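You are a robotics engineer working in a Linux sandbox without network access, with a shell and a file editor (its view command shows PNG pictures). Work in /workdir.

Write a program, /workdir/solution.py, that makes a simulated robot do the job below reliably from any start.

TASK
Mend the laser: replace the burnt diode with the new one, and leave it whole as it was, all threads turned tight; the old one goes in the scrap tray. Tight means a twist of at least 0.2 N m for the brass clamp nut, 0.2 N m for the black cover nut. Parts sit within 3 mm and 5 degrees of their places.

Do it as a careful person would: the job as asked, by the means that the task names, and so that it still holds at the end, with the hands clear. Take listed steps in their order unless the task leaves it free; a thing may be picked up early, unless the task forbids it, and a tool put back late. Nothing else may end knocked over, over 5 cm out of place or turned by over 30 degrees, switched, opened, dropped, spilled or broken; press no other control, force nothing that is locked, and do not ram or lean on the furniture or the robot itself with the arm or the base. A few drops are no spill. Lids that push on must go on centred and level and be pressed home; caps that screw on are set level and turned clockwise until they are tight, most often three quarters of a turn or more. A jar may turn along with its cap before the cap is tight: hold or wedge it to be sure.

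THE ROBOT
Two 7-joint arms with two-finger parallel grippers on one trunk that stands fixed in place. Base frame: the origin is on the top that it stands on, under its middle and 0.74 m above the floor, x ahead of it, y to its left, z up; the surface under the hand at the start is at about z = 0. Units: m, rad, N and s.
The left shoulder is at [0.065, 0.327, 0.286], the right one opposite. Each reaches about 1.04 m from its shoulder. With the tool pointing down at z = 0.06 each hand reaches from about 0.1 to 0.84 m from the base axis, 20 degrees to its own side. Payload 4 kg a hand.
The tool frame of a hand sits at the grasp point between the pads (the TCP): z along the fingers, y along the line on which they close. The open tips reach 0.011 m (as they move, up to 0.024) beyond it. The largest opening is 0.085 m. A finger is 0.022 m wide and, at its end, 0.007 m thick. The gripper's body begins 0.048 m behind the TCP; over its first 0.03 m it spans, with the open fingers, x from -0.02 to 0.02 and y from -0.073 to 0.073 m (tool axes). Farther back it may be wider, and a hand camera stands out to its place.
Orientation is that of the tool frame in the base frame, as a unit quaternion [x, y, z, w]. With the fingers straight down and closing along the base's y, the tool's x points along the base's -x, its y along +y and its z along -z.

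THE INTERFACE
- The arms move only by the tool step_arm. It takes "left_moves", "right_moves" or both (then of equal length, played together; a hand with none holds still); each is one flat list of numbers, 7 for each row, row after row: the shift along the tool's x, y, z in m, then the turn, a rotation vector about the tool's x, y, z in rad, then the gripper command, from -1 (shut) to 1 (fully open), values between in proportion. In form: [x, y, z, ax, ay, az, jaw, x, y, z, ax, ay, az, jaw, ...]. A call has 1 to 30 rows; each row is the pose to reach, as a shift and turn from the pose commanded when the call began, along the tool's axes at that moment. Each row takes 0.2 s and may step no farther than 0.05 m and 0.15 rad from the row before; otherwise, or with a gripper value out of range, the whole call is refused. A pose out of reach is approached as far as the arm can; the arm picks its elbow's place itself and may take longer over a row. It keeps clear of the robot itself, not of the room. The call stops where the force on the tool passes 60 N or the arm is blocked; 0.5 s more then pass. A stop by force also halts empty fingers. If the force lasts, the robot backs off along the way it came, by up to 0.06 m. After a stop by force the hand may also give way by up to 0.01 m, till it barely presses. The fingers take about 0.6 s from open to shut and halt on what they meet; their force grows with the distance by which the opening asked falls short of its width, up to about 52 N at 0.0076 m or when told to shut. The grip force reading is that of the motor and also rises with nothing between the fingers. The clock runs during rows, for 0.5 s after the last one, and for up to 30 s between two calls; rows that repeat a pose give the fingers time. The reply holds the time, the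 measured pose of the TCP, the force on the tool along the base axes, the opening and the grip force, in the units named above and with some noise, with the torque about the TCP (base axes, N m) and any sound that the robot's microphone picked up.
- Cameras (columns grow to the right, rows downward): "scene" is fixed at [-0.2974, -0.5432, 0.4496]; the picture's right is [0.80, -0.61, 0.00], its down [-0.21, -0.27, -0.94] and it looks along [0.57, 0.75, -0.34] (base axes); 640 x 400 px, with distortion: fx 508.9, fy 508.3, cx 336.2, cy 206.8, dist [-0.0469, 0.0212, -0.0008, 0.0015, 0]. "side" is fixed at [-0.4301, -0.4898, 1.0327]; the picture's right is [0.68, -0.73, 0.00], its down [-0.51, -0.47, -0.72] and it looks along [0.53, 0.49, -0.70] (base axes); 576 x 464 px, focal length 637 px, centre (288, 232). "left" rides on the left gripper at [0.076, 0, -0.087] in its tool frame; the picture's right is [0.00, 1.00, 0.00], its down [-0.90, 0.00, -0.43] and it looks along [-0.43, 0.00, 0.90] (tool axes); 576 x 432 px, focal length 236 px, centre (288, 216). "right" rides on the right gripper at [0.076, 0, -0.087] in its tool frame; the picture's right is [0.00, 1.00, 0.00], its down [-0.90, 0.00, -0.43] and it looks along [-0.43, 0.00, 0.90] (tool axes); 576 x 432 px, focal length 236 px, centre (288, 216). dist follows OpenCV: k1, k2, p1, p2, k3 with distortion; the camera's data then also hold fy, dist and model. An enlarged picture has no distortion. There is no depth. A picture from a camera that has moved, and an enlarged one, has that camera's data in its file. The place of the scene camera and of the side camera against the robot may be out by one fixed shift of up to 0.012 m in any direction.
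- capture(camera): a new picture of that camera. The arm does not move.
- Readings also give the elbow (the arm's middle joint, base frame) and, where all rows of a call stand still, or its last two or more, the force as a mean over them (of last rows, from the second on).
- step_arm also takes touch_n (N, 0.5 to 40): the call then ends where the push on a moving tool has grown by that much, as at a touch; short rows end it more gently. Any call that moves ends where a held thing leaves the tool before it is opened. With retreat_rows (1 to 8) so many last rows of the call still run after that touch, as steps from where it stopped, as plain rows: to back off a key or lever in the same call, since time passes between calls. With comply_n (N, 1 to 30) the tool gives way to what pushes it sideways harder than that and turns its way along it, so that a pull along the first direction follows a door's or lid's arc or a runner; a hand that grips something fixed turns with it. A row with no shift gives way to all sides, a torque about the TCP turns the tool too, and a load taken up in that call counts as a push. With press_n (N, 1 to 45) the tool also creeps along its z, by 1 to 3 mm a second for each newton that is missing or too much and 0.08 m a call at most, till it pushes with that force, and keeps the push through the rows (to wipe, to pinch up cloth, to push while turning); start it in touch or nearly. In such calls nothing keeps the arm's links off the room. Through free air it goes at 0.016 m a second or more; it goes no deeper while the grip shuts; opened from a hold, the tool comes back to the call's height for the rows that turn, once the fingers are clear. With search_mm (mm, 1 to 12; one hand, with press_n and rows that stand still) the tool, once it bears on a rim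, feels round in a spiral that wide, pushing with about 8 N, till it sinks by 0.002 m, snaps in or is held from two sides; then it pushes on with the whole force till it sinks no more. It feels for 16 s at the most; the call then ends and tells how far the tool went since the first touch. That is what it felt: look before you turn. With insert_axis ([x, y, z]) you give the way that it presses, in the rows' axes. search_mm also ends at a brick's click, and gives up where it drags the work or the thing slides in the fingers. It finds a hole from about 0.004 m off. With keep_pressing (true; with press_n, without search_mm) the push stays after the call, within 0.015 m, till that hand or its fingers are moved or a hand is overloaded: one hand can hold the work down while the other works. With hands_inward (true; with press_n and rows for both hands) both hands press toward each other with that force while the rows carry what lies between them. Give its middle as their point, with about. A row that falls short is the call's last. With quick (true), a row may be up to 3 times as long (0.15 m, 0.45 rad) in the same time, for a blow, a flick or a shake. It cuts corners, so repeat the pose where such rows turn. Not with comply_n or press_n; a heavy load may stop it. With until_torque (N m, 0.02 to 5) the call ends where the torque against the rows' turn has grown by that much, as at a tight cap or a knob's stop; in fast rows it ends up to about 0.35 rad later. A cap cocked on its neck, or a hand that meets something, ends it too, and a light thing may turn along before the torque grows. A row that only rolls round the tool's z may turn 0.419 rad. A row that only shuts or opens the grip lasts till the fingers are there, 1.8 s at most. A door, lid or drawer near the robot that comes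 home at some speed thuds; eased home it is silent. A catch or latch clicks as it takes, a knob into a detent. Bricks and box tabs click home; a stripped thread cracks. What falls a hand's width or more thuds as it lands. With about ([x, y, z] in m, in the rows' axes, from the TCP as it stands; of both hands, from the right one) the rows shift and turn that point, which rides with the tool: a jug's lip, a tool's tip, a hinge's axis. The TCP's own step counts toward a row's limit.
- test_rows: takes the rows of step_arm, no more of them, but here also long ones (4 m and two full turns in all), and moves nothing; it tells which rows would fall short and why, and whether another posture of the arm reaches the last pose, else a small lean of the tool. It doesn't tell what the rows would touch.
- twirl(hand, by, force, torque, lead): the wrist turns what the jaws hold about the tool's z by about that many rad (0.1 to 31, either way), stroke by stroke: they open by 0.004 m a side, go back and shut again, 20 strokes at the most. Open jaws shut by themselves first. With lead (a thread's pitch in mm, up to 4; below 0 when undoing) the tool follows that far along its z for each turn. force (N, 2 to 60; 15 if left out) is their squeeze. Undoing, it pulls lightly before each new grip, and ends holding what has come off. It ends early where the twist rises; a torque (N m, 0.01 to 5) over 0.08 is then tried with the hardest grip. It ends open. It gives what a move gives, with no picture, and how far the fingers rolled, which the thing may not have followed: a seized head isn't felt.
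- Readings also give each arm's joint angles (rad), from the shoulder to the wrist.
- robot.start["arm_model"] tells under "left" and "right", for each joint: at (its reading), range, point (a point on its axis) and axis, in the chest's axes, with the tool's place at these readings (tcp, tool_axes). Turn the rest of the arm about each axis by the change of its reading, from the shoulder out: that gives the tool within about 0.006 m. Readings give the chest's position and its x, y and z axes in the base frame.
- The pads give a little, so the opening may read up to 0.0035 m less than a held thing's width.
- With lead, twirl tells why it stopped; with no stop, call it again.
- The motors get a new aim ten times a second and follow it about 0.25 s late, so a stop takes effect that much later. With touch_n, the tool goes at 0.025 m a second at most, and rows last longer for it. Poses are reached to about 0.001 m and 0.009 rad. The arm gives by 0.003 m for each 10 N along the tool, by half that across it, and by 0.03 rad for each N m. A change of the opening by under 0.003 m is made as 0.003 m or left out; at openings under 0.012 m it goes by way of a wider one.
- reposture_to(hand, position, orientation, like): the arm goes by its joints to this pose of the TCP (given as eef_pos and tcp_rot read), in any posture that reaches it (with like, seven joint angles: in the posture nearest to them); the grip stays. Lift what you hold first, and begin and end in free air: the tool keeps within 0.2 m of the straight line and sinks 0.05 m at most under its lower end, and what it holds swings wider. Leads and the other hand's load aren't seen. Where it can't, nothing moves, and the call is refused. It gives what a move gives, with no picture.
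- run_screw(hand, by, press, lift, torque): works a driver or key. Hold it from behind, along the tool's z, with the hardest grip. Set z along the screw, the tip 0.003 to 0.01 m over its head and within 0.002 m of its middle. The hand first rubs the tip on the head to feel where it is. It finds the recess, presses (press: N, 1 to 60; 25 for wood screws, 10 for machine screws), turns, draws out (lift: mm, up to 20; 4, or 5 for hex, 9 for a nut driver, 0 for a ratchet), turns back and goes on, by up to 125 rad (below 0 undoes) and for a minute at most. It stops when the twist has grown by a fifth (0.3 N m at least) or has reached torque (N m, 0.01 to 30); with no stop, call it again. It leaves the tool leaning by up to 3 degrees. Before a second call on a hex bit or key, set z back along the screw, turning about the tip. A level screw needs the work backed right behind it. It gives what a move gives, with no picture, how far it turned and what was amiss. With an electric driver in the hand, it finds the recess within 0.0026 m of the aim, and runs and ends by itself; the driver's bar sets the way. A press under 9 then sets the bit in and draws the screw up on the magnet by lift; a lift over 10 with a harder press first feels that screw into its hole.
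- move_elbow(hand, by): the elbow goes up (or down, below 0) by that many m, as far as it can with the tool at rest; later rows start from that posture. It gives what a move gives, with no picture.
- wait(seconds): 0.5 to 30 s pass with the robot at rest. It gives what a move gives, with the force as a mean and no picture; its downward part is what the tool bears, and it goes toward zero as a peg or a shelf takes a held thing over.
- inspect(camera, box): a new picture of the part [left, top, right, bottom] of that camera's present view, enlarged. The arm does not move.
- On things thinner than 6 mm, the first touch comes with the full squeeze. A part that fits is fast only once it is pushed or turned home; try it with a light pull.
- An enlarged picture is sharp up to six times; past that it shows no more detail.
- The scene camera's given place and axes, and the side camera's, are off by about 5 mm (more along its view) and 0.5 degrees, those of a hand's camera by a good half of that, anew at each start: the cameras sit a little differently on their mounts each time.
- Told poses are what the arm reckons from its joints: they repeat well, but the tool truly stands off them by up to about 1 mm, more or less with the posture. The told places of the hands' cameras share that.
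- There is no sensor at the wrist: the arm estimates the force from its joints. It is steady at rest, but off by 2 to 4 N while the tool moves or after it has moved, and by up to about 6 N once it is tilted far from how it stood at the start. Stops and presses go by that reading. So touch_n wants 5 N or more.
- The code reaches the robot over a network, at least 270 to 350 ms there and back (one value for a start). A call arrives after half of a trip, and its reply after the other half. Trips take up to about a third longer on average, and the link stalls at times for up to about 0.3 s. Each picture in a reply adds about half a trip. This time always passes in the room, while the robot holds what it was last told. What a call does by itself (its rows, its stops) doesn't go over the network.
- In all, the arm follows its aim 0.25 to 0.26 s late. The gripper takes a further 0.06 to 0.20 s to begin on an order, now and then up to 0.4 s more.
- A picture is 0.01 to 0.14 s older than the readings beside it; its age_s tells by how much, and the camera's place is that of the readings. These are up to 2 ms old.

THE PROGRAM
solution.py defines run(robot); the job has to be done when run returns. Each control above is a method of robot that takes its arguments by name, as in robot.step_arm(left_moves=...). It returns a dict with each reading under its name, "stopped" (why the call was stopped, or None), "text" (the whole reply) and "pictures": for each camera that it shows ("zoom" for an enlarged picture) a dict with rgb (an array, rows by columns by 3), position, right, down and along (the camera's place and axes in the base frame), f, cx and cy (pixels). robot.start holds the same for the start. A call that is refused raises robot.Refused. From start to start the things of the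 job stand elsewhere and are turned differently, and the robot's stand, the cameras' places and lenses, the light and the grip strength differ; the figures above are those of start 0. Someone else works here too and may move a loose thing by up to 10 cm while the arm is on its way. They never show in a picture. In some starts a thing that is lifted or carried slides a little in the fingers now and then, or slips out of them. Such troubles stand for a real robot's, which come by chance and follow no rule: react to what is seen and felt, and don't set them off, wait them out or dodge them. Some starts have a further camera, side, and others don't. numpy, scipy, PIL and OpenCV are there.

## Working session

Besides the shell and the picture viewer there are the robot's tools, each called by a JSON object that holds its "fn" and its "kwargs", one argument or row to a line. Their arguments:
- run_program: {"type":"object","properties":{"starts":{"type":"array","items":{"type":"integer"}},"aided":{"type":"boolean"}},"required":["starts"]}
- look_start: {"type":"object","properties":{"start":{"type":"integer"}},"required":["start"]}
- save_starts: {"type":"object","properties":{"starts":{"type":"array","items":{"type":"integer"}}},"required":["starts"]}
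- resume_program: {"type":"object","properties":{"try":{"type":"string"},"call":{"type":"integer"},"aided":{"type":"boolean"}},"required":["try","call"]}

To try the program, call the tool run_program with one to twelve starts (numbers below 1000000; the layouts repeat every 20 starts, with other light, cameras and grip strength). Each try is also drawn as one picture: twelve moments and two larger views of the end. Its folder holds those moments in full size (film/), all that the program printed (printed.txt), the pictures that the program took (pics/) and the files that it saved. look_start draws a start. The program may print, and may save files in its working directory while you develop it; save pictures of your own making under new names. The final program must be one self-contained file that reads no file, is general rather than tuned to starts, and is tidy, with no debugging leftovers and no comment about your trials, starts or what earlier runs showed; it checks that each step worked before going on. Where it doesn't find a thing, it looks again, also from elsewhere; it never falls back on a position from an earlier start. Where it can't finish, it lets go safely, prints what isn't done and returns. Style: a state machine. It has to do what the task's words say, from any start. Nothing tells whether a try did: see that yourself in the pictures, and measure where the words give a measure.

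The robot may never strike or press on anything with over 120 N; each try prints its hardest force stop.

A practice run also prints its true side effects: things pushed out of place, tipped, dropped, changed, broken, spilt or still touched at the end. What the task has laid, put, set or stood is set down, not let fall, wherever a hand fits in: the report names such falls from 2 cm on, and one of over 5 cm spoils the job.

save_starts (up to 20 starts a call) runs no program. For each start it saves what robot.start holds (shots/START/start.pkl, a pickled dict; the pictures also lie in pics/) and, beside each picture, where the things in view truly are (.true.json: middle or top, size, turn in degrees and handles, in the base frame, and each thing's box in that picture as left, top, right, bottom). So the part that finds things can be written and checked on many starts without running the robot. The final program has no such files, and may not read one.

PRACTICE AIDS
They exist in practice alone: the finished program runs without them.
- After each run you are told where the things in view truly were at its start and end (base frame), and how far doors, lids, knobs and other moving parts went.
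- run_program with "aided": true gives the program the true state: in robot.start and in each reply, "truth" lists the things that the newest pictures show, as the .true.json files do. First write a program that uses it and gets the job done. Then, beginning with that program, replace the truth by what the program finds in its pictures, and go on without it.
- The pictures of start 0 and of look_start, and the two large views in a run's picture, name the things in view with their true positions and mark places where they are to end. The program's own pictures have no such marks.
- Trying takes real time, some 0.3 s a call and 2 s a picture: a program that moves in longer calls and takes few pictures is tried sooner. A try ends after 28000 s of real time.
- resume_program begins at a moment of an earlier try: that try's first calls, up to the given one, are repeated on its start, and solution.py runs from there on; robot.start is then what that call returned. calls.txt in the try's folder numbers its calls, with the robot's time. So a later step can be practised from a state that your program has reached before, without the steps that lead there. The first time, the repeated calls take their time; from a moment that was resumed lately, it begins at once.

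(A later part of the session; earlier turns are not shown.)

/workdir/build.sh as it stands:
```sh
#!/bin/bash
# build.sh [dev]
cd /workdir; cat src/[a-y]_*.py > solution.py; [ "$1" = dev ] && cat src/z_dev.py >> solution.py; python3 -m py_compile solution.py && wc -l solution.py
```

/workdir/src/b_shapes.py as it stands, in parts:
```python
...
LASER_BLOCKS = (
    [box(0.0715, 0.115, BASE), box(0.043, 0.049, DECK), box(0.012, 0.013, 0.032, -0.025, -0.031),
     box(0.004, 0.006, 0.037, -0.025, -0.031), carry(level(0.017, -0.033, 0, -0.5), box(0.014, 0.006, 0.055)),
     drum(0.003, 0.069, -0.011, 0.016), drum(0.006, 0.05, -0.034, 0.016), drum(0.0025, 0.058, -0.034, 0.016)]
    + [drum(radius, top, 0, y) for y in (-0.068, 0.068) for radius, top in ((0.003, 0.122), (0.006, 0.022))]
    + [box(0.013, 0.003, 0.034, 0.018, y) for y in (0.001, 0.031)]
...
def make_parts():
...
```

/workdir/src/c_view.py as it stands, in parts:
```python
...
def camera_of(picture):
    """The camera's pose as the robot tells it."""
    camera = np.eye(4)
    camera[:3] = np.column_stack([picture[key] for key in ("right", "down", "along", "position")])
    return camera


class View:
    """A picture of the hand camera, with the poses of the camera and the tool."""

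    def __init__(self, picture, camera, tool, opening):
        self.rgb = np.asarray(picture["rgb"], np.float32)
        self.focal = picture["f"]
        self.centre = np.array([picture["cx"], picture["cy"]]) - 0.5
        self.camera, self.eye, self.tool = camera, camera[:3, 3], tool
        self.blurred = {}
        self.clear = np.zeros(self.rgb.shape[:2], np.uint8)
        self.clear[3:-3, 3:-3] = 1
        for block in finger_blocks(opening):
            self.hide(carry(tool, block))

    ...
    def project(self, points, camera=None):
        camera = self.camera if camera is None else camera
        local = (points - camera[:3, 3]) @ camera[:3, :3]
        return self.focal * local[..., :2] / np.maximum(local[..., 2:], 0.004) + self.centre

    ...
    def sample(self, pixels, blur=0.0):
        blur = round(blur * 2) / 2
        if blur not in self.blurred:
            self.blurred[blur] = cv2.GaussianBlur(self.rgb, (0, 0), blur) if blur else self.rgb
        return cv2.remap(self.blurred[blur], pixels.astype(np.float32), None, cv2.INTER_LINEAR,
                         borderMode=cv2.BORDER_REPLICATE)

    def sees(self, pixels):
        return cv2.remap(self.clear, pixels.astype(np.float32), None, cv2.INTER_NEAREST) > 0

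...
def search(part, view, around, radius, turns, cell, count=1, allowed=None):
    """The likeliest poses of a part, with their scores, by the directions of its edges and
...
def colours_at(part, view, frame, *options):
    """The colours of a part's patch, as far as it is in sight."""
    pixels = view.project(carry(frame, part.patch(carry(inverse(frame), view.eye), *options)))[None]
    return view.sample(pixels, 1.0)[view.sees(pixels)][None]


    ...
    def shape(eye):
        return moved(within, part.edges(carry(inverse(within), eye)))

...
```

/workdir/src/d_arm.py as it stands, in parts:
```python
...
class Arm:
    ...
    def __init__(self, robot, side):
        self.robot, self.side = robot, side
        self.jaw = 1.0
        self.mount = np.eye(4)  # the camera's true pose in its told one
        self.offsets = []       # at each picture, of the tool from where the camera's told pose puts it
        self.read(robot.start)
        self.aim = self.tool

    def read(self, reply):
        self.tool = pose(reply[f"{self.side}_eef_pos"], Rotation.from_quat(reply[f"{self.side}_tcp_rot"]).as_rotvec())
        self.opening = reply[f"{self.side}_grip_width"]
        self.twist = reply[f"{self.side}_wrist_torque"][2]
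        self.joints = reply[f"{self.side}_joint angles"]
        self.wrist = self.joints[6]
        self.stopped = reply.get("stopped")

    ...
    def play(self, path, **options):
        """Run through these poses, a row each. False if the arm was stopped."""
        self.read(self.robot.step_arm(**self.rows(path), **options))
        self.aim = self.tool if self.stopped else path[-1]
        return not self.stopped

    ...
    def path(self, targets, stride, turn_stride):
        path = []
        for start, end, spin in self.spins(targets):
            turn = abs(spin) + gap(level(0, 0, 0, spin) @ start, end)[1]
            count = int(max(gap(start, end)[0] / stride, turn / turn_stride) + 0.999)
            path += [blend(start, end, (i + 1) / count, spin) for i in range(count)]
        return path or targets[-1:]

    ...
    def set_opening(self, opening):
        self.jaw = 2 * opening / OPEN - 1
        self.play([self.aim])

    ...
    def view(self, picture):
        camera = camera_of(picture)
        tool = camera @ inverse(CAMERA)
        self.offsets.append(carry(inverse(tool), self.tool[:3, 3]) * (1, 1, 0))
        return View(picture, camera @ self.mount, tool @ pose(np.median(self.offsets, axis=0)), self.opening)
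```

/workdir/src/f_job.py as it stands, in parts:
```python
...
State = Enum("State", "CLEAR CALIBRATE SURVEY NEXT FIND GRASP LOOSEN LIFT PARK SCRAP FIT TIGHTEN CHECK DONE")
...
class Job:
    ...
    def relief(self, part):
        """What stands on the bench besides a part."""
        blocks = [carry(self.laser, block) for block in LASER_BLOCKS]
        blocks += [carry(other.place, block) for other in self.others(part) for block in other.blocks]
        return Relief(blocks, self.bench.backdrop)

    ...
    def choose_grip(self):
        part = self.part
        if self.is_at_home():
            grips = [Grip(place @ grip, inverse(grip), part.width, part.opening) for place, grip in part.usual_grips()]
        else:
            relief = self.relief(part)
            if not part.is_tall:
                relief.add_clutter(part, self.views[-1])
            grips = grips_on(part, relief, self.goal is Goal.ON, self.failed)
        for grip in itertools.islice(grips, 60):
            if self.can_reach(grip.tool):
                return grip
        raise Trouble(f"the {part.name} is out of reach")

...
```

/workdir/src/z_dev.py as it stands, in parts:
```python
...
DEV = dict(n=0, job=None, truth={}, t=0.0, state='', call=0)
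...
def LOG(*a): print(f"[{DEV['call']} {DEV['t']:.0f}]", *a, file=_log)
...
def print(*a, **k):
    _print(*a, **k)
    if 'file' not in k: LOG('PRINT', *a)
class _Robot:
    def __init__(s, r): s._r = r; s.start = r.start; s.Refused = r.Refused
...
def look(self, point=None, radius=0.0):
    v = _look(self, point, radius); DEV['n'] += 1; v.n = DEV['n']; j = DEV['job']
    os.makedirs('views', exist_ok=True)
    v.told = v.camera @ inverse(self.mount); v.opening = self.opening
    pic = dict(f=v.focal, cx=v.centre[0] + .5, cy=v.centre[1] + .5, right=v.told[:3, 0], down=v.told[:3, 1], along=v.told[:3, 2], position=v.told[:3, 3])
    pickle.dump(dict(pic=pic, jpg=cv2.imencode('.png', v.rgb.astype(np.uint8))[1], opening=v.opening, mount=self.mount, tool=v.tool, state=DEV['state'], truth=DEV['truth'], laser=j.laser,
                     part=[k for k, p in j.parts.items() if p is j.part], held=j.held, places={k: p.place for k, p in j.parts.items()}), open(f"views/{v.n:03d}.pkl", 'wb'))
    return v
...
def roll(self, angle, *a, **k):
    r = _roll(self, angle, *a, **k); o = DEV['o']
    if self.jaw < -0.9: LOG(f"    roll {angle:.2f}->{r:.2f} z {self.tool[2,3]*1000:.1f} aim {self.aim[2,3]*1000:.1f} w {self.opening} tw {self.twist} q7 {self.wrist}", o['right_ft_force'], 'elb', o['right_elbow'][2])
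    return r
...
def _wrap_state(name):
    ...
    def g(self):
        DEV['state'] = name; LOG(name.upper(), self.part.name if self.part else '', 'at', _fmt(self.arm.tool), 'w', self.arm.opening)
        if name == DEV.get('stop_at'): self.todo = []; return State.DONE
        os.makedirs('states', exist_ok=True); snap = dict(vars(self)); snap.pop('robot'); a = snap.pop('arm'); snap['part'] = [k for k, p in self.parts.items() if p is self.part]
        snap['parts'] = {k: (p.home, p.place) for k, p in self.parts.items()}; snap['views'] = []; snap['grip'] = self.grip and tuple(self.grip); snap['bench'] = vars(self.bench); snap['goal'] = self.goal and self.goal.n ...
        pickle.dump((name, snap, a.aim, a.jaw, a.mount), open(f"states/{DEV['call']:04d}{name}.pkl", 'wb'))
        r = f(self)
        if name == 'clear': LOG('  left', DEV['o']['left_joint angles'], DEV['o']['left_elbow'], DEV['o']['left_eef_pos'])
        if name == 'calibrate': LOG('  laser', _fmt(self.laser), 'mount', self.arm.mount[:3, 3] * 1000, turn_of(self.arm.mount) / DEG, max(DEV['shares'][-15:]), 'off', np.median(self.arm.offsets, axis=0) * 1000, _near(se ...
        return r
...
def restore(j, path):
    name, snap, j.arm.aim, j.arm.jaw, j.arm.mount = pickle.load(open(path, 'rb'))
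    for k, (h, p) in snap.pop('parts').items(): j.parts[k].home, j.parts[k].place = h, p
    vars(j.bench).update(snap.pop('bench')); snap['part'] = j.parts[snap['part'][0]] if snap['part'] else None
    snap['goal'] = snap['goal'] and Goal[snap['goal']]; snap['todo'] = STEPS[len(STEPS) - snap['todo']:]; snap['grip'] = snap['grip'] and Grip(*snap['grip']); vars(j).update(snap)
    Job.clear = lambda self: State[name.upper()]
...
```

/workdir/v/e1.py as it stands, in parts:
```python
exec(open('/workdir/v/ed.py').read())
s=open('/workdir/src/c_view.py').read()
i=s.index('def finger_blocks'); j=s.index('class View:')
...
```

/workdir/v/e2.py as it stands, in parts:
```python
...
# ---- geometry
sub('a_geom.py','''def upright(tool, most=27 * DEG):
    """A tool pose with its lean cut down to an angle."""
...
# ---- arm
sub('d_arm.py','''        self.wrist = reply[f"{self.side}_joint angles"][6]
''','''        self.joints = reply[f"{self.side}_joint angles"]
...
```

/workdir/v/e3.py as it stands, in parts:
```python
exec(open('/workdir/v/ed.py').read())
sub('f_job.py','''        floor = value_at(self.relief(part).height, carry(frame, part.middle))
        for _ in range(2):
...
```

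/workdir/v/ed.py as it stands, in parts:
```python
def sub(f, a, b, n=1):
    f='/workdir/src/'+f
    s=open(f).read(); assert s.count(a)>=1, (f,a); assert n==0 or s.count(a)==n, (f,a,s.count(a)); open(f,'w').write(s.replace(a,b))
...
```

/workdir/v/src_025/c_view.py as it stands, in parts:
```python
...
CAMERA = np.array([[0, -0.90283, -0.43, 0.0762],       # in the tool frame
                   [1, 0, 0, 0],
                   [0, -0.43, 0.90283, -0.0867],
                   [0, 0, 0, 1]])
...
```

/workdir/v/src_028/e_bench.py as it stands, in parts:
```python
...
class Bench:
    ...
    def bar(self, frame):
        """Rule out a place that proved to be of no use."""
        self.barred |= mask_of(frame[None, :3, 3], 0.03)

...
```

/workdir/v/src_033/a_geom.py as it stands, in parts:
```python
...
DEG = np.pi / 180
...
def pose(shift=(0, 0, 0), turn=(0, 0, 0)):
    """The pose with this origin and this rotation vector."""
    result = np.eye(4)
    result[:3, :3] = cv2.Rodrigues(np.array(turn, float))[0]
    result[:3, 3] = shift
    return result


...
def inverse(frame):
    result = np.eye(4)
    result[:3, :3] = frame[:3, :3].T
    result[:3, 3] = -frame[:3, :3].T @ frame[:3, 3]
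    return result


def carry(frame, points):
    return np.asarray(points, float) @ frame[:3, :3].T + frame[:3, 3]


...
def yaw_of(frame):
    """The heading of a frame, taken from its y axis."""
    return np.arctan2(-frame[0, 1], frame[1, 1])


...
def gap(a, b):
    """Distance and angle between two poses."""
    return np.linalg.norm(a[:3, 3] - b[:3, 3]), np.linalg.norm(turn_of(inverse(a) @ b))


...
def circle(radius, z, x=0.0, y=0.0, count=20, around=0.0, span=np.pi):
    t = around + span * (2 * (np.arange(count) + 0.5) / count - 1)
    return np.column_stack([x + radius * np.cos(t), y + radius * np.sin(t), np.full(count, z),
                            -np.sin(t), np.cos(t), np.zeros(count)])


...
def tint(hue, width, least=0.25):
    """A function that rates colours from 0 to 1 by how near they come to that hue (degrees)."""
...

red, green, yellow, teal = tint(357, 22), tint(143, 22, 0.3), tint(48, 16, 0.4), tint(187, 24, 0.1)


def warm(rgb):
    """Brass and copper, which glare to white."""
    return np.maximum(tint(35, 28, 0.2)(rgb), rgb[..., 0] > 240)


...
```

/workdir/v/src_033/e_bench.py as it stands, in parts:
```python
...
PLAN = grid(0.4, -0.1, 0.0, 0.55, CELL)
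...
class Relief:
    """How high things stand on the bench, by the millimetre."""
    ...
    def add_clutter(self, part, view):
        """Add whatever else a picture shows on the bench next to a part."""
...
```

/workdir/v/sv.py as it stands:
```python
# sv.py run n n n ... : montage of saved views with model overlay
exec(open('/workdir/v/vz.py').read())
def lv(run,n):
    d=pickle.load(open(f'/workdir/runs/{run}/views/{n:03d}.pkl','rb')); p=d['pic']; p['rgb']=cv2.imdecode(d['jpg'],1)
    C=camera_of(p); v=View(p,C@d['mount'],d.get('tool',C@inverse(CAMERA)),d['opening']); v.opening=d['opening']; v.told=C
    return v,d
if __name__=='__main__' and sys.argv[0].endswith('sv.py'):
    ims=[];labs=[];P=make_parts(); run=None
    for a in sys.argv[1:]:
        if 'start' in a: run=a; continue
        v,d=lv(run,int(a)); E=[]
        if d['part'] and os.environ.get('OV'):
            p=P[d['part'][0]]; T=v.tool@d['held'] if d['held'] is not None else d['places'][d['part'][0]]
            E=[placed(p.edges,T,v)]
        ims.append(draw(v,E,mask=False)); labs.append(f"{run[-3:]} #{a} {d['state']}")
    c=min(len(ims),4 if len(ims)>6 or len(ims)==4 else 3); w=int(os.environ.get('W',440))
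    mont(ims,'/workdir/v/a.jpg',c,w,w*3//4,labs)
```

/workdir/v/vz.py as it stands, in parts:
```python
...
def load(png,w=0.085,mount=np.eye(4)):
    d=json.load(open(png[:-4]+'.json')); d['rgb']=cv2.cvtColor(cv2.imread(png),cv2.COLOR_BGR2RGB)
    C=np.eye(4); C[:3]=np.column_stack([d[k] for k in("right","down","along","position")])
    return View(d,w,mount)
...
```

```bash
cd /workdir && cat > v/t24.py <<'E'
exec(open('/workdir/v/sv.py').read().split("if __name__")[0])
import re
rows=[]
for r in sorted(os.listdir('runs')):
    if r[:3] not in sys.argv[1:] or not os.path.exists(f'runs/{r}/views/020.pkl'): continue
    v,d=lv(r,1)
    rgb=cv2.GaussianBlur(v.rgb,(0,0),1.5); hsv=cv2.cvtColor(rgb/255,cv2.COLOR_RGB2HSV)
    m=(tint(180,36,0.12)(rgb)>0.5)&(v.clear>0)
    med=np.median(rgb[m],axis=0)
    h=hsv[...,0][m]; s=hsv[...,1][m]
    L=open(f'runs/{r}/log.txt').read()
    rows.append((np.median(h),f"{r[:3]}/{r[9:]:5s} med {med.round()} r/g {med[0]/med[1]:.2f} b/g {med[2]/med[1]:.2f} h {np.percentile(h,[3,50,97]).round()} s {np.percentile(s,[3,50]).round(2)} parks {L.count('] PARK')}"))
rows.sort()
for i,(h,l) in enumerate(rows):
    if i<12 or i>len(rows)-7 or i%8==0: print(l)
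print(len(rows))
E
python3 v/t24.py 030 031 033 038 039
```

```text
039/410   med [ 87. 127. 125.] r/g 0.69 b/g 0.99 h [164. 179. 207.] s [0.22 0.32] parks 25
031/54    med [ 82. 120. 125.] r/g 0.68 b/g 1.04 h [174. 187. 209.] s [0.22 0.34] parks 6
031/41    med [ 89. 127. 134.] r/g 0.70 b/g 1.05 h [170. 188. 208.] s [0.23 0.34] parks 8
039/422   med [ 72. 108. 115.] r/g 0.67 b/g 1.06 h [175. 189. 210.] s [0.24 0.37] parks 7
031/45    med [ 82. 117. 125.] r/g 0.70 b/g 1.06 h [173. 190. 212.] s [0.24 0.34] parks 9
030/38    med [ 69. 107. 114.] r/g 0.65 b/g 1.07 h [169. 191. 213.] s [0.28 0.39] parks 7
039/401   med [ 75. 117. 125.] r/g 0.65 b/g 1.07 h [183. 191. 211.] s [0.26 0.4 ] parks 6
039/417   med [ 79. 109. 116.] r/g 0.72 b/g 1.06 h [176. 191. 206.] s [0.23 0.32] parks 7
033/216   med [ 82. 116. 126.] r/g 0.71 b/g 1.09 h [175. 192. 213.] s [0.26 0.34] parks 6
033/202   med [ 84. 117. 125.] r/g 0.72 b/g 1.07 h [183. 193. 204.] s [0.22 0.33] parks 1
038/202   med [ 84. 117. 125.] r/g 0.72 b/g 1.07 h [183. 193. 204.] s [0.22 0.33] parks 7
038/314   med [ 85. 118. 128.] r/g 0.72 b/g 1.08 h [180. 194. 207.] s [0.23 0.33] parks 6
033/207   med [ 77. 112. 122.] r/g 0.68 b/g 1.08 h [186. 195. 205.] s [0.27 0.39] parks 6
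031/42    med [ 66. 100. 110.] r/g 0.66 b/g 1.09 h [187. 196. 210.] s [0.28 0.41] parks 8
031/48    med [ 62.  93. 105.] r/g 0.67 b/g 1.13 h [191. 197. 210.] s [0.29 0.41] parks 6
038/305   med [ 76. 113. 131.] r/g 0.67 b/g 1.15 h [192. 199. 208.] s [0.32 0.42] parks 6
033/203   med [ 72. 106. 123.] r/g 0.68 b/g 1.16 h [196. 200. 210.] s [0.31 0.42] parks 7
031/59    med [ 64.  91. 107.] r/g 0.70 b/g 1.18 h [193. 201. 211.] s [0.3  0.39] parks 7
031/46    med [ 76. 107. 123.] r/g 0.71 b/g 1.15 h [196. 202. 209.] s [0.31 0.4 ] parks 6
033/217   med [ 66.  94. 112.] r/g 0.71 b/g 1.20 h [191. 203. 214.] s [0.3 0.4] parks 6
031/47    med [ 72. 110. 135.] r/g 0.66 b/g 1.22 h [198. 203. 213.] s [0.36 0.46] parks 8
039/412   med [ 65.  97. 124.] r/g 0.67 b/g 1.28 h [198. 207. 215.] s [0.38 0.46] parks 6
039/409   med [ 84. 124. 157.] r/g 0.68 b/g 1.27 h [199. 207. 215.] s [0.4  0.46] parks 6
60
```

```bash
cd /workdir && cat > v/t25.py <<'E'
exec(open('/workdir/v/sv.py').read().split("if __name__")[0])
from multiprocessing import Pool
TARGET=float(os.environ.get('T',1.09))
def one(r):
    v,d=lv(r,1); rgb=v.rgb
    _,g,b=np.median(rgb[tint(187,34,0.15)(rgb)>0.5],axis=0)
    gain=np.array([1,1,TARGET*g/b],np.float32)
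    P=make_parts(); res={0:[],1:[]}; col={0:{},1:{}}; burnt={0:{},1:{}}; hues=[]
    for n in range(8,len(os.listdir(f'runs/{r}/views'))+1):
        v,d=lv(r,n)
        if d['state'] not in('find','check','grasp') or not d['part'] or v.focal<400: continue
        k=d['part'][0]; p=P[k]; T=d['places'][k]
        nx=lv(r,n+1)[1] if os.path.exists(f'runs/{r}/views/{n+1:03d}.pkl') else None
        if nx is None or T is None or d['held'] is not None: continue
        T2=nx['places'][k]
        if gap(T,T2)[0]==0 or gap(T,T2)[0]>0.01: continue
        base=v.rgb
        for m in (0,1):
            v.rgb=base*gain if m else base; v.blurred={}
            c=colours_at(p,v,T2)
            if c.size: col[m].setdefault(k.replace('near_','').replace('far_',''),[]).append(p.colour(c).mean())
            if isinstance(p,Diode):
                body=colours_at(p,v,T2,np.linspace(-0.016,0.014,8))[0]+1
                if body.size: burnt[m].setdefault(k,[]).append(np.percentile(body[:,2]/body[:,0],75))
            if d['state']=='find' and not p.is_tall and T2[2,3]<0.012 and k!='diode':
                p.place=T2
                blocks=[carry(d['laser'],b) for b in LASER_BLOCKS]+[carry(d['places'][q],b) for q in P if q!=k and d['places'][q] is not None for b in P[q].blocks]
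                R=Relief(blocks,np.zeros(PLAN.shape[:2])); h0=R.height.copy(); R.add_clutter(p,v); res[m].append(int((R.height!=h0).sum()))
    return r,gain[2],res,col,burnt
runs=[r for r in sorted(os.listdir('runs')) if r[:3] in sys.argv[1:] and os.path.exists(f'runs/{r}/views/030.pkl')]
with Pool(2) as p: out=p.map(one,runs)
for r,g,res,col,burnt in sorted(out,key=lambda o:o[1]):
    if max(res[0]+res[1]+[0])>0: print(r,f'{g:.2f}',res[0][:8],'->',res[1][:8])
for m in (0,1):
    print(m,{k:np.percentile(sum((o[3][m].get(k,[]) for o in out),[]),[0,2,10]).round(2).tolist() for k in out[0][3][0]})
    print(m,{k:np.percentile(sum((o[4][m].get(k,[]) for o in out),[]),[0,2,50,98,100]).round(2).tolist() for k in('burnt','diode')})
E
time python3 v/t25.py 030 031 033 038 039
```

```text
039_start412 0.85 [0, 0, 0, 0] -> [4, 0, 0, 0]
033_start217 0.91 [0, 0, 0, 0] -> [19, 0, 0, 0]
031_start59 0.93 [0, 267, 0, 0] -> [0, 315, 0, 0]
038_start59 0.93 [0, 0, 37, 0] -> [0, 0, 32, 0]
033_start214 0.93 [138, 0, 0, 0] -> [0, 0, 0, 0]
030_start36 0.93 [80, 1042, 0, 0] -> [78, 1047, 0, 0]
030_start24 0.94 [0, 934, 0, 0] -> [0, 946, 0, 0]
030_start32 0.94 [0, 0, 0, 0] -> [33, 0, 0, 29]
038_start219 0.94 [0, 38, 0, 0] -> [0, 21, 0, 0]
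038_start305 0.95 [0, 376, 837, 0] -> [0, 383, 837, 0]
031_start46 0.95 [0, 0, 614, 0] -> [0, 0, 605, 0]
030_start26 0.95 [0, 0, 544, 0] -> [0, 0, 535, 0]
030_start35 0.95 [463, 0, 549, 0] -> [443, 0, 552, 0]
033_start218 0.96 [66, 24, 0, 0, 0, 167, 0] -> [0, 0, 0, 0, 0, 206, 0]
031_start48 0.96 [6, 0, 0, 0] -> [0, 0, 0, 0]
033_start212 0.96 [0, 0, 0, 0] -> [36, 0, 0, 73]
038_start308 0.96 [24, 0, 0, 0] -> [22, 0, 0, 0]
033_start206 0.97 [0, 573, 0, 80] -> [0, 626, 0, 34]
038_start206 0.97 [0, 705, 0, 0] -> [0, 749, 0, 0]
039_start400 0.97 [0, 0, 12, 0] -> [0, 0, 9, 0]
039_start415 0.97 [655, 243, 859, 0] -> [633, 247, 870, 0]
030_start33 0.97 [0, 106, 0, 0] -> [0, 110, 0, 0]
038_start218 0.97 [145, 0, 193, 0] -> [145, 0, 197, 0]
033_start215 0.98 [785, 165, 600, 0] -> [768, 168, 608, 0]
030_start31 0.98 [0, 16, 592, 0] -> [224, 41, 2308, 44]
038_start31 0.99 [0, 0, 311, 0] -> [290, 119, 1998, 91]
030_start21 0.99 [517, 0, 0, 0] -> [517, 0, 0, 0]
031_start42 0.99 [183, 98, 163, 0, 0] -> [184, 98, 158, 0, 0]
038_start42 0.99 [209, 183, 0, 0] -> [206, 180, 0, 0]
033_start213 0.99 [0, 0, 42, 0, 0] -> [0, 0, 42, 0, 0]
031_start40 0.99 [0, 0, 0, 36] -> [0, 0, 0, 36]
038_start21 0.99 [59, 529, 0] -> [59, 530, 0]
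039_start416 1.00 [88, 685, 0, 0] -> [88, 685, 0, 0]
033_start216 1.00 [0, 1088, 0, 0] -> [0, 1081, 0, 0]
039_start404 1.00 [0, 178, 0, 0] -> [0, 178, 0, 0]
030_start38 1.01 [118, 0, 0, 0] -> [0, 0, 0, 0]
031_start45 1.02 [0, 0, 929, 0] -> [0, 0, 907, 0]
038_start202 1.02 [172, 28, 0, 0] -> [172, 30, 0, 0]
039_start401 1.02 [0, 498, 0, 833] -> [0, 457, 0, 825]
031_start41 1.02 [357, 0, 635, 0, 360] -> [0, 0, 593, 0, 0]
039_start422 1.03 [75, 165, 0, 0] -> [71, 170, 0, 0]
031_start54 1.05 [148, 0, 0] -> [150, 0, 0]
039_start410 1.10 [3500, 701, 2849, 6536, 6224, 6482, 579, 3507] -> [0, 0, 0, 0, 0, 0, 0, 0]
0 {'nut': [0.9, 0.92, 0.94], 'shield': [0.63, 0.79, 0.89], 'brass_nut': [0.04, 0.59, 0.91], 'bar': [0.37, 0.56, 0.85], 'burnt': [1.0, 1.0, 1.0], 'diode': [0.8, 1.0, 1.0]}
0 {'burnt': [0.58, 0.59, 0.68, 0.84, 0.91], 'diode': [0.96, 0.99, 1.36, 3.44, 6.83]}
1 {'nut': [0.9, 0.92, 0.94], 'shield': [0.71, 0.83, 0.91], 'brass_nut': [0.15, 0.66, 0.91], 'bar': [0.48, 0.83, 0.92], 'burnt': [1.0, 1.0, 1.0], 'diode': [0.8, 1.0, 1.0]}
1 {'burnt': [0.57, 0.59, 0.66, 0.81, 0.86], 'diode': [0.93, 0.97, 1.31, 3.34, 6.43]}
real	0m50.993s
user	1m18.299s
sys	0m9.675s
```

```bash
cd /workdir && cat > v/t26.py <<'E'
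exec(open('/workdir/v/sv.py').read().split("if __name__")[0])
from multiprocessing import Pool
def one(r):
    v,d=lv(r,1); rgb=v.rgb
    _,g,b=np.median(rgb[tint(187,34,0.15)(rgb)>0.5],axis=0)
    gain=np.array([1,1,1.09*g/b],np.float32)
    P=make_parts(); mat=[]; bar=[]; wall=[]
    N=len(os.listdir(f'runs/{r}/views'))
    for n in range(1,N):
        v,d=lv(r,n); v.rgb=v.rgb*gain
        if v.focal<240:
            hsv=cv2.cvtColor(cv2.GaussianBlur(v.rgb,(0,0),1.5)/255,cv2.COLOR_RGB2HSV); m=(hsv[...,1]>0.55)&(hsv[...,0]>200)&(hsv[...,0]<260)&(hsv[...,2]>0.15)&(v.clear>0)
            if m.sum()>3000: wall.append(np.percentile(hsv[...,0][m],5))
        if d['state'] not in('find','check') or not d['part'] or v.focal<400: continue
        k=d['part'][0]; p=P[k]; T=d['places'][k]; T2=lv(r,n+1)[1]['places'][k]
        if T is None or gap(T,T2)[0]==0 or gap(T,T2)[0]>0.01 or p.is_tall or T2[2,3]>0.006: continue
        ring=carry(T2,np.vstack([circle(p.radius+m,0,count=40)[:,:3] for m in (0.012,0.018)])); px=v.project(ring)[None]
        c=v.sample(px,4.0)[v.sees(px)][None]; hsv=cv2.cvtColor(c/255,cv2.COLOR_RGB2HSV)[0]
        mat.append((*np.percentile(hsv[:,0],[25,75]),np.percentile(hsv[:,1],25),n))
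        if k=='bar': bar.append(np.median(cv2.cvtColor(colours_at(p,v,T2)/255,cv2.COLOR_RGB2HSV)[0][:,0]))
    mat=np.array(mat)
    return r,gain[2],mat[:,0].min(),mat[:,1].max(),mat[:,2].min(),mat[mat[:,0].argmin(),3],max(bar or [0]),min(wall or [999])
runs=[r for r in sorted(os.listdir('runs')) if r[:3] in sys.argv[1:] and os.path.exists(f'runs/{r}/views/030.pkl')]
with Pool(2) as p: out=p.map(one,runs)
out.sort(key=lambda o:o[2])
for o in out[:8]: print(o[0],np.round(o[1:],2))
A=np.array([o[1:] for o in out]); print(np.percentile(A,[0,10,50,90,100],axis=0).round(2))
E
python3 v/t26.py 030 031 033 038 039
```

```text
030_start31 [  0.98 159.71 201.48   0.2   75.   132.71 224.59]
038_start31 [  0.99 160.31 200.96   0.2   74.   131.73 224.88]
033_start212 [  0.96 166.46 200.33   0.2   70.   131.67 223.83]
030_start32 [  0.94 167.07 201.08   0.25  70.   135.32 204.54]
033_start218 [  0.96 167.98 195.43   0.24 113.   136.08 202.99]
030_start38 [  1.01 168.27 196.42   0.28  84.   137.13 202.41]
031_start41 [  1.02 169.6  198.75   0.23  34.   136.94 223.35]
033_start217 [  0.91 170.64 203.5    0.24  79.   137.56 225.24]
[[  0.85 159.71 188.06   0.19  14.     0.   202.41]
 [  0.93 169.47 192.73   0.23  30.   135.22 205.4 ]
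 [  0.97 181.57 197.49   0.27  53.   139.31 223.78]
 [  1.02 186.86 201.38   0.31  76.3  142.14 225.06]
 [  1.1  189.73 204.37   0.33 113.   143.98 226.74]]
```

```bash
cd /workdir && python3 - <<'E'
exec(open('/workdir/v/ed.py').read())
sub('a_geom.py','tint(187, 24, 0.1)','tint(185, 27, 0.1)')
sub('a_geom.py','''def warm(rgb):''','''def white_balance(rgb):
    """Gains for the three channels that give the mat on the bench its usual hue."""
    mat = rgb[tint(187, 34, 0.15)(rgb) > 0.5]
    blueness = np.median(mat[:, 2] / mat[:, 1]) if len(mat) else 1.09
    return np.array([1, 1, np.clip(1.09 / blueness, 0.8, 1.2)], np.float32)


def warm(rgb):''')
sub('c_view.py','''    def __init__(self, picture, camera, tool, opening):
        self.rgb = np.asarray(picture["rgb"], np.float32)
''','''    def __init__(self, picture, gains, camera, tool, opening):
        self.rgb = np.asarray(picture["rgb"], np.float32) * gains
''')
sub('d_arm.py','''        self.offsets = []       # at''','''        self.gains = None       # of its colour channels
        self.offsets = []       # at''')
sub('d_arm.py','''        camera = camera_of(picture)
        tool = camera @ inverse(CAMERA)
        self.offsets.append(carry(inverse(tool), self.tool[:3, 3]) * (1, 1, 0))
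        return View(picture, camera @ self.mount, tool @ pose(np.median(self.offsets, axis=0)), self.opening)
''','''        """A picture with the camera's errors taken out."""
        if self.gains is None:
            self.gains = white_balance(np.asarray(picture["rgb"], np.float32))
        camera = camera_of(picture)
        tool = camera @ inverse(CAMERA)
        self.offsets.append(carry(inverse(tool), self.tool[:3, 3]) * (1, 1, 0))
        tool = tool @ pose(np.median(self.offsets, axis=0))
        return View(picture, self.gains, camera @ self.mount, tool, self.opening)
''')
sub('f_job.py','''            if not part.is_tall:
                relief.add_clutter(part, self.views[-1])
''','''            just_parked = self.sure and self.tries
            if not part.is_tall and not just_parked:
                relief.add_clutter(part, self.views[-1])
''')
sub('z_dev.py',"v.rgb.astype(np.uint8)","np.clip(v.rgb, 0, 255).astype(np.uint8)")
sub('z_dev.py',"'off', np.median(","'gain', self.arm.gains[2], 'off', np.median(")
s=open('v/sv.py').read().replace("View(p,C@","View(p,np.ones(3,np.float32),C@"); open('v/sv.py','w').write(s)
E
./build.sh dev; python3 v/t25.py 030 031 033 038 039 | grep "start31\|410\|^[01] "
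```

```text
1933 solution.py
030_start31 0.98 [0, 0, 0, 0] -> [0, 0, 565, 0]
038_start31 0.99 [0, 0, 0, 0] -> [0, 0, 161, 0]
039_start410 1.10 [331, 0, 187, 2170, 2196, 2245, 0, 384] -> [0, 0, 0, 0, 0, 0, 0, 0]
0 {'nut': [0.9, 0.92, 0.94], 'shield': [0.63, 0.79, 0.89], 'brass_nut': [0.04, 0.59, 0.91], 'bar': [0.37, 0.56, 0.85], 'burnt': [1.0, 1.0, 1.0], 'diode': [0.8, 1.0, 1.0]}
0 {'burnt': [0.58, 0.59, 0.68, 0.84, 0.91], 'diode': [0.96, 0.99, 1.36, 3.44, 6.83]}
1 {'nut': [0.9, 0.92, 0.94], 'shield': [0.71, 0.83, 0.91], 'brass_nut': [0.15, 0.66, 0.91], 'bar': [0.48, 0.83, 0.92], 'burnt': [1.0, 1.0, 1.0], 'diode': [0.8, 1.0, 1.0]}
1 {'burnt': [0.57, 0.59, 0.66, 0.81, 0.86], 'diode': [0.93, 0.97, 1.31, 3.34, 6.43]}
```

```bash
cd /workdir && cat > v/t27.py <<'E'
import re,glob,sys,numpy as np
rows=[]
for r in sorted(sum((glob.glob(f'runs/{a}_start*') for a in sys.argv[1:]),[])):
    seq=[];st=[];name=''
    for l in open(r+'/log.txt'):
        if '] TIGHTEN' in l: name=l.split('TIGHTEN ')[1][:5]
        m=re.search(r'steady ([-\d.]+)',l)
        if m:
            st.append(float(m.group(1)))
            if len(st)==1: seq=[]
        m=re.search(r'roll 0.04->.* tw ([-\d.]+)',l)
        if m: seq.append(float(m.group(1)))
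        m=re.search(r'TURN_TIGHT ([-\d.]+)',l)
        if m: rows.append((float(m.group(1)),r[5:],name,st,np.array(seq))); st=[]
rows.sort(key=lambda r:r[0])
d=np.array([r[3][1]-r[3][0] for r in rows]); print('steady diff',d.mean().round(3),d.std().round(3),len(rows))
free=[r for r in rows if len(r[4])==36 and r[0]<0.1]; print('sample sd',np.mean([np.diff(r[4]).std()/2**.5 for r in free]))
for v,r,n,st,s in rows:
    if 0.19<v<0.31: print(f'{v:.2f}',r[9:],n,np.round(st,2),len(s),' '.join(f'{100*(x-np.mean(st)):.0f}' for x in s[-22:]))
E
python3 v/t27.py 038 039
```

```text
steady diff 0.015 0.111 105
sample sd 0.0518351411971793
0.20 422 black [ 0.25 -0.03] 36 43 24 12 18 21 22 17 11 12 9 -4 9 20 29 27 29 20 18 14 9 3 5
0.20 21 brass [0.24 0.36] 22 5 14 20 -6 -2 -8 -1 5 6 23 23 3 4 10 18 22 14 21 -2 9 33 37
0.21 410 brass [0.29 0.44] 4 15 42 25 21
0.22 202 black [0.07 0.16] 29 29 23 -1 -8 8 27 14 41 26 19 20 9 22 31 5 10 10 -28 15 9 26 44
0.23 412 black [-0.05  0.14] 8 13 15 16 1 8 25 28 44
0.23 213 brass [-0.22 -0.07] 10 19 13 30 14 13 7 5 17 32 43
0.24 21 black [0.21 0.37] 3 23 33 42
0.25 206 brass [0.   0.09] 23 8 -2 15 4 -15 -3 -6 -2 18 4 4 8 4 16 12 6 10 20 10 26 28 36
0.25 401 black [0.13 0.31] 5 5 4 17 35 51
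0.26 206 brass [-0.1   0.03] 3 22 28 48
0.27 213 black [-0.32 -0.22] 8 9 11 20 19 19 30 32 33
0.27 404 black [0.06 0.19] 10 22 24 12 5 12 1 5 22 34 43
0.28 409 black [-0.06  0.02] 8 9 5 2 7 21 26 35 36
0.29 31 brass [-0.04 -0.02] 25 26 30 18 23 14 2 5 11 15 21 27 31 30 25 21 24 21 20 21 26 27 36
0.29 218 black [0.14 0.27] 12 11 7 -3 -2 11 24 38 18 26 32 25 47
0.29 59 brass [-0.11 -0.05] 18 7 13 -1 -4 5 5 8 4 26 22 21 7 4 -5 5 15 33 47
0.29 59 black [-0.06 -0.01] 11 29 26 22 27 17 18 8 20 30 37 31
0.29 417 black [0.02 0.22] 6 1 -9 3 21 44 52
0.30 410 black [0.26 0.36] 3 43 19 41
0.30 403 black [0.17 0.25] 12 38 21 4 24 15 10 5 11 11 22 48 32
0.30 407 black [0.03 0.04] 19 18 4 8 18 20 5 12 8 22 24 26 24 36 29 20 25 26 28 38
0.30 417 black [0.06 0.14] 5 22 19 29 31 43
0.30 202 black [0.01 0.06] 4 20 32 34 34
0.30 202 brass [-0.    0.08] 4 13 27 43 35
0.31 42 black [-0.07  0.02] 6 12 7 20 26 36 44
```

```bash
cd /workdir && ls runs/039_start410/states | head -8; cat > devcfg.py <<'E'
restore(j, '/workdir/runs/039_start410/states/0039loosen.pkl'); j.arm.gains=np.ones(3,np.float32)
def _t(self):
    arm=self.arm; R=self.robot._r; out={}
    def series(n):
        s=[]
        for _ in range(n): arm.play([arm.aim]); s.append((DEV['t'],arm.twist,yaw_of(arm.tool),arm.wrist,arm.opening))
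        return np.array(s)
    def nut():
        R_=self.robot.inspect(camera='right',box=[200,150,376,282])
        return [t.get('yaw') for t in R_['truth'] if 'nut' in t['name'] and np.hypot(t['centre'][0]-arm.tool[0,3],t['centre'][1]-arm.tool[1,3])<0.01]
    r=R.wait(seconds=5); print(r['text'])
    out['rest']=series(120)
    steps=[]
    for k,a in enumerate([-0.02]*14+[-0.3]+[0.1]*2+[0.025]*36):
        arm.roll(a); s=series(12); y=nut() if k%2==0 else None
        steps.append((a,s,y)); LOG('EXP',k,a,'tw',s[:,1].mean().round(3),'yaw',(s[:,2].mean()/DEG).round(2),'aim',(yaw_of(arm.aim)/DEG).round(2),'w',s[:,4].mean().round(4),y)
    arm.set_opening(0.035); out['free']=series(60); out['steps']=steps
    pickle.dump(out,open('exp.pkl','wb'))
    self.todo=[]; return State.DONE
Job.loosen=_t
E
./build.sh dev
```

```text
0000clear.pkl
0005calibrate.pkl
0020survey.pkl
0026find.pkl
0026next.pkl
0029grasp.pkl
0039loosen.pkl
0096lift.pkl
1933 solution.py
```

{"fn": "resume_program", "kwargs": {
  "try": "039_start410",
  "call": 39,
  "aided": true
}}

```text
start 410: the program ran to its end; ended at 1000 s after 899 calls; force stops 0; side effects: none; picture: runs/040_start410/film.png
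truly, at the start (base frame, m): diode middle [0.378, -0.024, 0.008], turned -179.0 degrees; red laser cover middle [0.26, 0.12, 0.07], turned -90.0 degrees; black cover nut middle [0.26, 0.188, 0.11], turned -90.0 degrees; black cover nut middle [0.26, 0.052, 0.11], turned -90.0 degrees; scrap tray top [0.195, -0.09, 0.004], turned -26.0 degrees; laser leaflet middle [0.536, 0.112, 0.133], turned -87.0 degrees; diode keeper middle [0.35, -0.115, 0.01], turned -90.0 degrees; scrap tray middle [0.195, -0.09, 0.013], turned 154.0 degrees
truly, at the end (base frame, m): diode middle [0.378, -0.024, 0.008], turned -179.0 degrees; red laser cover middle [0.26, 0.12, 0.07], turned -90.0 degrees; black cover nut middle [0.26, 0.188, 0.11], turned -90.0 degrees; black cover nut middle [0.26, 0.052, 0.11], turned -105.0 degrees; scrap tray top [0.195, -0.09, 0.004], turned -26.0 degrees; scrap tray middle [0.195, -0.09, 0.013], turned 154.0 degrees; laser leaflet middle [0.536, 0.112, 0.133], turned -87.0 degrees; diode keeper middle [0.35, -0.115, 0.01], turned -90.0 degrees
time_s: 84.7
left_eef_pos: [-0.1102, 0.7003, 0.3797]
left_tcp_rot: [-0.498, 0.867, 0.001, -0.001]
left_ft_force: [0.9, -0.6, 0.2]
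left_mean force: [0.81, -0.42, 0.18]
left_wrist_torque: [0.2, 0.2, -0.1]
left_grip_width: 0.085
left_grasp_force: 0.1
left_joint angles: [-1.105, 0.674, 1.785, 1.403, -0.684, 1.833, -1.449]
left_elbow: [0.1688, 0.5748, 0.6111]
right_eef_pos: [0.2601, 0.052, 0.1314]
right_tcp_rot: [0.707, 0.707, 0.001, 0.002]
right_ft_force: [0.2, 0.3, -0.7]
right_mean force: [0.09, 0.32, -0.71]
right_wrist_torque: [-0.12, -0.13, 0.15]
right_grip_width: 0.0261
right_grasp_force: 38.6
right_joint angles: [1.082, 0.499, -0.009, 1.822, 0.009, 0.82, 0.476]
right_elbow: [0.159, -0.1549, 0.6549]
chest position: [0.0002, -0.0001, 0.2858]
chest axes: [[1.0, 0.0, 0.0], [0.0, 1.0, 0.0], [0.0, 0.0, 1.0]]
head pan, tilt: [0.295, 1.166]
the laser is mended
time 999.5 calls 898 pics 0 cpu 3
```

```bash
cd /workdir && grep EXP runs/040_start410/log.txt | sed 's/.*EXP//' ; python3 - <<'E'
import pickle,numpy as np
o=pickle.load(open('runs/040_start410/exp.pkl','rb'))
for k in('rest','free'):
    s=o[k]; x=s[:,1]-s[:,1].mean(); print(k,'dt',np.diff(s[:,0]).mean().round(2),'mean',s[:,1].mean().round(3),'sd',x.std().round(3),'ac',[round(float(np.mean(x[l:]*x[:-l])/x.var()),2) for l in (1,2,3,5,8,12,20)])
    print(s[:,1].reshape(-1,10).mean(1).round(2))
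E
```

```text
 0 -0.02 tw 0.275 yaw -89.01 aim -88.85 w 0.0261 [-89.0]
 1 -0.02 tw 0.237 yaw -88.06 aim -87.71 w 0.0261 None
 2 -0.02 tw 0.35 yaw -86.68 aim -86.56 w 0.0261 [-87.0]
 3 -0.02 tw 0.321 yaw -85.54 aim -85.42 w 0.0261 None
 4 -0.02 tw 0.283 yaw -84.49 aim -84.27 w 0.0261 [-85.0]
 5 -0.02 tw 0.261 yaw -83.35 aim -83.12 w 0.0261 None
 6 -0.02 tw 0.301 yaw -82.04 aim -81.98 w 0.0261 [-82.0]
 7 -0.02 tw 0.338 yaw -81.08 aim -80.83 w 0.0261 None
 8 -0.02 tw 0.183 yaw -79.86 aim -79.69 w 0.0261 [-80.0]
 9 -0.02 tw 0.298 yaw -78.55 aim -78.54 w 0.0261 None
 10 -0.02 tw 0.301 yaw -77.54 aim -77.4 w 0.0261 [-78.0]
 11 -0.02 tw 0.353 yaw -76.31 aim -76.25 w 0.0261 None
 12 -0.02 tw 0.373 yaw -75.3 aim -75.1 w 0.0261 [-75.0]
 13 -0.02 tw 0.303 yaw -73.99 aim -73.96 w 0.0261 None
 14 -0.3 tw 0.317 yaw -56.97 aim -56.77 w 0.0261 [-57.0]
 15 0.1 tw 0.298 yaw -62.26 aim -62.5 w 0.0261 None
 16 0.1 tw 0.262 yaw -68.12 aim -68.23 w 0.0261 [-68.0]
 17 0.025 tw 0.27 yaw -69.64 aim -69.66 w 0.0261 None
 18 0.025 tw 0.304 yaw -70.88 aim -71.09 w 0.0261 [-71.0]
 19 0.025 tw 0.318 yaw -72.43 aim -72.53 w 0.0261 None
 20 0.025 tw 0.361 yaw -73.9 aim -73.96 w 0.0261 [-74.0]
 21 0.025 tw 0.276 yaw -75.3 aim -75.39 w 0.0261 None
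 22 0.025 tw 0.255 yaw -76.93 aim -76.82 w 0.0261 [-77.0]
 23 0.025 tw 0.391 yaw -77.91 aim -78.25 w 0.0261 None
 24 0.025 tw 0.322 yaw -79.34 aim -79.69 w 0.0261 [-79.0]
 25 0.025 tw 0.247 yaw -80.76 aim -81.12 w 0.0261 None
 26 0.025 tw 0.172 yaw -82.3 aim -82.55 w 0.0261 [-82.0]
 27 0.025 tw 0.124 yaw -83.81 aim -83.98 w 0.0261 None
 28 0.025 tw 0.337 yaw -85.22 aim -85.42 w 0.0261 [-85.0]
 29 0.025 tw 0.242 yaw -86.68 aim -86.85 w 0.0261 None
 30 0.025 tw 0.287 yaw -87.89 aim -88.28 w 0.0261 [-88.0]
 31 0.025 tw 0.308 yaw -89.63 aim -89.71 w 0.0261 None
 32 0.025 tw 0.35 yaw -90.81 aim -91.15 w 0.0261 [-91.0]
 33 0.025 tw 0.297 yaw -92.43 aim -92.58 w 0.0261 None
 34 0.025 tw 0.254 yaw -93.97 aim -94.01 w 0.0261 [-94.0]
 35 0.025 tw 0.392 yaw -95.47 aim -95.44 w 0.0261 None
 36 0.025 tw 0.4 yaw -96.65 aim -96.88 w 0.0261 [-96.0]
 37 0.025 tw 0.403 yaw -98.19 aim -98.31 w 0.0261 None
 38 0.025 tw 0.454 yaw -99.65 aim -99.74 w 0.0261 [-99.0]
 39 0.025 tw 0.343 yaw -101.12 aim -101.17 w 0.0261 None
 40 0.025 tw 0.35 yaw -102.5 aim -102.61 w 0.0261 [-101.0]
 41 0.025 tw 0.293 yaw -103.89 aim -104.04 w 0.0261 None
 42 0.025 tw 0.103 yaw -105.27 aim -105.47 w 0.0261 [-103.0]
 43 0.025 tw 0.223 yaw -106.83 aim -106.9 w 0.0261 None
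 44 0.025 tw 0.167 yaw -108.07 aim -108.33 w 0.0261 [-104.0]
 45 0.025 tw 0.232 yaw -109.65 aim -109.77 w 0.0257 None
 46 0.025 tw 0.257 yaw -111.03 aim -111.2 w 0.0257 [-104.0]
 47 0.025 tw 0.337 yaw -112.26 aim -112.63 w 0.0257 None
 48 0.025 tw 0.436 yaw -113.98 aim -114.06 w 0.0257 [-103.0]
 49 0.025 tw 0.464 yaw -115.16 aim -115.5 w 0.0254 None
 50 0.025 tw 0.27 yaw -116.66 aim -116.93 w 0.0254 [-103.0]
 51 0.025 tw 0.293 yaw -118.14 aim -118.36 w 0.0254 None
 52 0.025 tw 0.255 yaw -119.73 aim -119.79 w 0.0254 [-105.0]
rest dt 1.04 mean 0.118 sd 0.03 ac [-0.07, -0.08, 0.16, 0.12, 0.0, 0.04, -0.08]
[0.12 0.15 0.13 0.12 0.12 0.11 0.1  0.1  0.12 0.12 0.11 0.11]
free dt 1.03 mean 0.206 sd 0.006 ac [0.54, 0.39, 0.46, 0.39, 0.26, -0.07, -0.01]
[0.2  0.2  0.21 0.21 0.21 0.21]
```

```bash
cd /workdir && python3 - <<'E'
import pickle,numpy as np
o=pickle.load(open('runs/040_start410/exp.pkl','rb'))
print(o['rest'][:12,1])
for k,(a,s,y) in enumerate(o['steps']):
    if k<4 or k>29: print(k,' '.join(f'{100*x:3.0f}' for x in s[:,1]),y)
print(o['free'][:12,1])
E
grep "roll" runs/040_start410/log.txt | awk '{print $12}' | tr '\n' ' '; ls v/*.py | tr '\n' ' '; grep -l twirl runs/*/solution.py | head
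```

```text
[0.1  0.11 0.16 0.07 0.14 0.16 0.13 0.11 0.08 0.1  0.16 0.18]
0  20  34  27  25  28  30  29  27  26  26  26  32 [-89.0]
1  24  26  21  24  25  26  22  22  24  22  25  24 None
2  32  34  35  34  34  34  33  38  37  36  37  36 [-87.0]
3  29  31  32  33  32  33  32  33  33  32  33  32 None
30  31  27  30  27  30  28  31  27  28  28  29  28 [-88.0]
31  31  30  31  34  33  31  28  26  27  34  33  32 None
32  37  32  37  32  36  37  35  37  39  32  31  35 [-91.0]
33  31  29  26  27  32  35  27  26  29  34  28  32 None
34  30  24  26  29  22  25  22  21  27  27  27  25 [-94.0]
35  43  40  40  38  34  42  42  36  41  36  40  39 None
36  30  46  35  50  35  38  43  40  37  45  43  38 [-96.0]
37  38  44  37  39  40  38  38  44  40  45  43  38 None
38  43  40  47  50  46  46  47  47  41  41  48  49 [-99.0]
39  43  44  25  33  23  21  38  44  30  41  47  23 None
40  24  30  19  40  31  48  36  19  42  45  43  43 [-101.0]
41  33  31  36  29  20  35  28  19  34  36  27  24 None
42  33  13   8   2   8  14   9  11   8   8   1   8 [-103.0]
43  30  29  26  21  23  25  24  14  24  19  10  22 None
44  28  27  23   2   1  17  19  13  12  28  14  17 [-104.0]
45  28  29  17  26  16  25  31  24  22  16  21  23 None
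46  38  29  33  16  29  32  15  26  26  27  19  19 [-104.0]
47  27  33  40  46  40  33  30  36  33  32  24  31 None
48  49  45  50  35  39  48  45  41  44  40  46  41 [-103.0]
49  52  42  38  42  61  40  51  42  44  46  48  51 None
50  30  30  31  31  23  20  28  30  28  25  28  20 [-103.0]
51  32  30  30  27  30  26  39  27  34  29  25  23 None
52  21  23  30  25  30  32  20  22  31  22  30  20 [-105.0]
[0.2  0.2  0.2  0.2  0.2  0.2  0.2  0.19 0.2  0.2  0.2  0.2 ]
0.21 0.19 0.29 0.26 0.22 0.23 0.27 0.31 0.15 0.28 0.28 0.34 0.36 0.28 0.32 0.32 0.27 0.3 0.31 0.33 0.38 0.3 0.26 0.42 0.34 0.28 0.21 0.18 0.37 0.28 0.33 0.38 0.47 0.43 0.39 0.5 0.57 0.41 0.52 0.58 0.53 0.44 0.29 0.46 0.35 0.4 0.45 0.45 0.55 0.63 0.44 0.44 0.36 v/cfg_drop.py v/devcfg_drop.py v/e1.py v/e2.py v/e3.py v/ed.py v/layouts.py v/m1.py v/m2.py v/reg.py v/show_views.py v/sinks.py v/slips.py v/sv.py v/t1.py v/t10.py v/t11.py v/t12.py v/t13.py v/t14.py v/t15.py v/t16.py v/t17.py v/t18.py v/t2.py v/t20.py v/t21.py v/t22.py v/t23.py v/t24.py v/t25.py v/t26.py v/t27.py v/t3.py v/t4.py v/t5.py v/t6.py v/t7.py v/t8.py v/t9.py v/vz.py runs/003_start0/solution.py
runs/004_start0/solution.py
runs/017_start0/solution.py
runs/018_start0/solution.py
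```

```bash
cd /workdir && for r in 003 004 017 018; do echo == $r; grep -i -h "twirl\|twist\|tight" runs/${r}_start0/printed.txt runs/${r}_start0/log.txt 2>/dev/null | cut -c1-260 | head -12; done; grep -n -B12 -A12 "twirl" runs/018_start0/solution.py | cut -c1-200 | head -70; python3 - <<'E'
import pickle
d=pickle.load(open('/workdir/runs/039_start410/views/083.pkl','rb'))
print([t for t in d['truth'] if 'nut' in t['name']])
E
```

```text
== 003
== 004
== 017
== 018
stopped: the twist at the wrist rose to the torque asked for
9-        v=[];w=[]
10-        for i in range(n): roll(a,st); v.append(a.t[2]); w.append(a.w)
11-        print(np.round(v,2),'mean %.3f'%np.mean(v),ny())
12-    brief(a)
13-    a.grip(0.034); series(16,0.035); roll(a,-0.56); a.grip(0)
14-    series(30,0.035)
15-    for th in (0.4,0.5,0.6,0.8):
16-        a.grip(0.034); roll(a,-1.0); a.grip(0); y=yaw_of(a)
17-        roll(a,1.0,rate=0.05,until_torque=th); print(th,round(y-yaw_of(a),1),a.t[2],bool(a.o['stopped']),ny())
18-    a.grip(0.034); roll(a,0.2); a.grip(0)
19-    series(16,-0.035)
20-    roll(a,-0.6); print(ny()); a.grip(0.034)
21:    o=a.upd(robot.twirl(hand='right',by=4,force=30,torque=0.3,lead=1)); print(o['text'].split('chest axes')[1][50:]); print(ny())
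[{'name': 'brass clamp nut', 'centre': [0.29, -0.036, 0.008], 'size': [0.026, 0.026, 0.015], 'yaw': -45.0, 'tilt': 0, 'foot_top_z': [0.0, 0.015]}, {'name': 'black cover nut', 'centre': [0.444, -0.226, 0.008], 'size': [0.026, 0.026, 0.015], 'yaw': -133.0, 'tilt': 0, 'foot_top_z': [0.0, 0.015]}, {'name': 'black cover nut', 'centre': [0.545, -0.31, 0.008], 'size': [0.026, 0.026, 0.015], 'yaw': -44.0, 'tilt': 0, 'foot_top_z': [0.0, 0.015]}]
```

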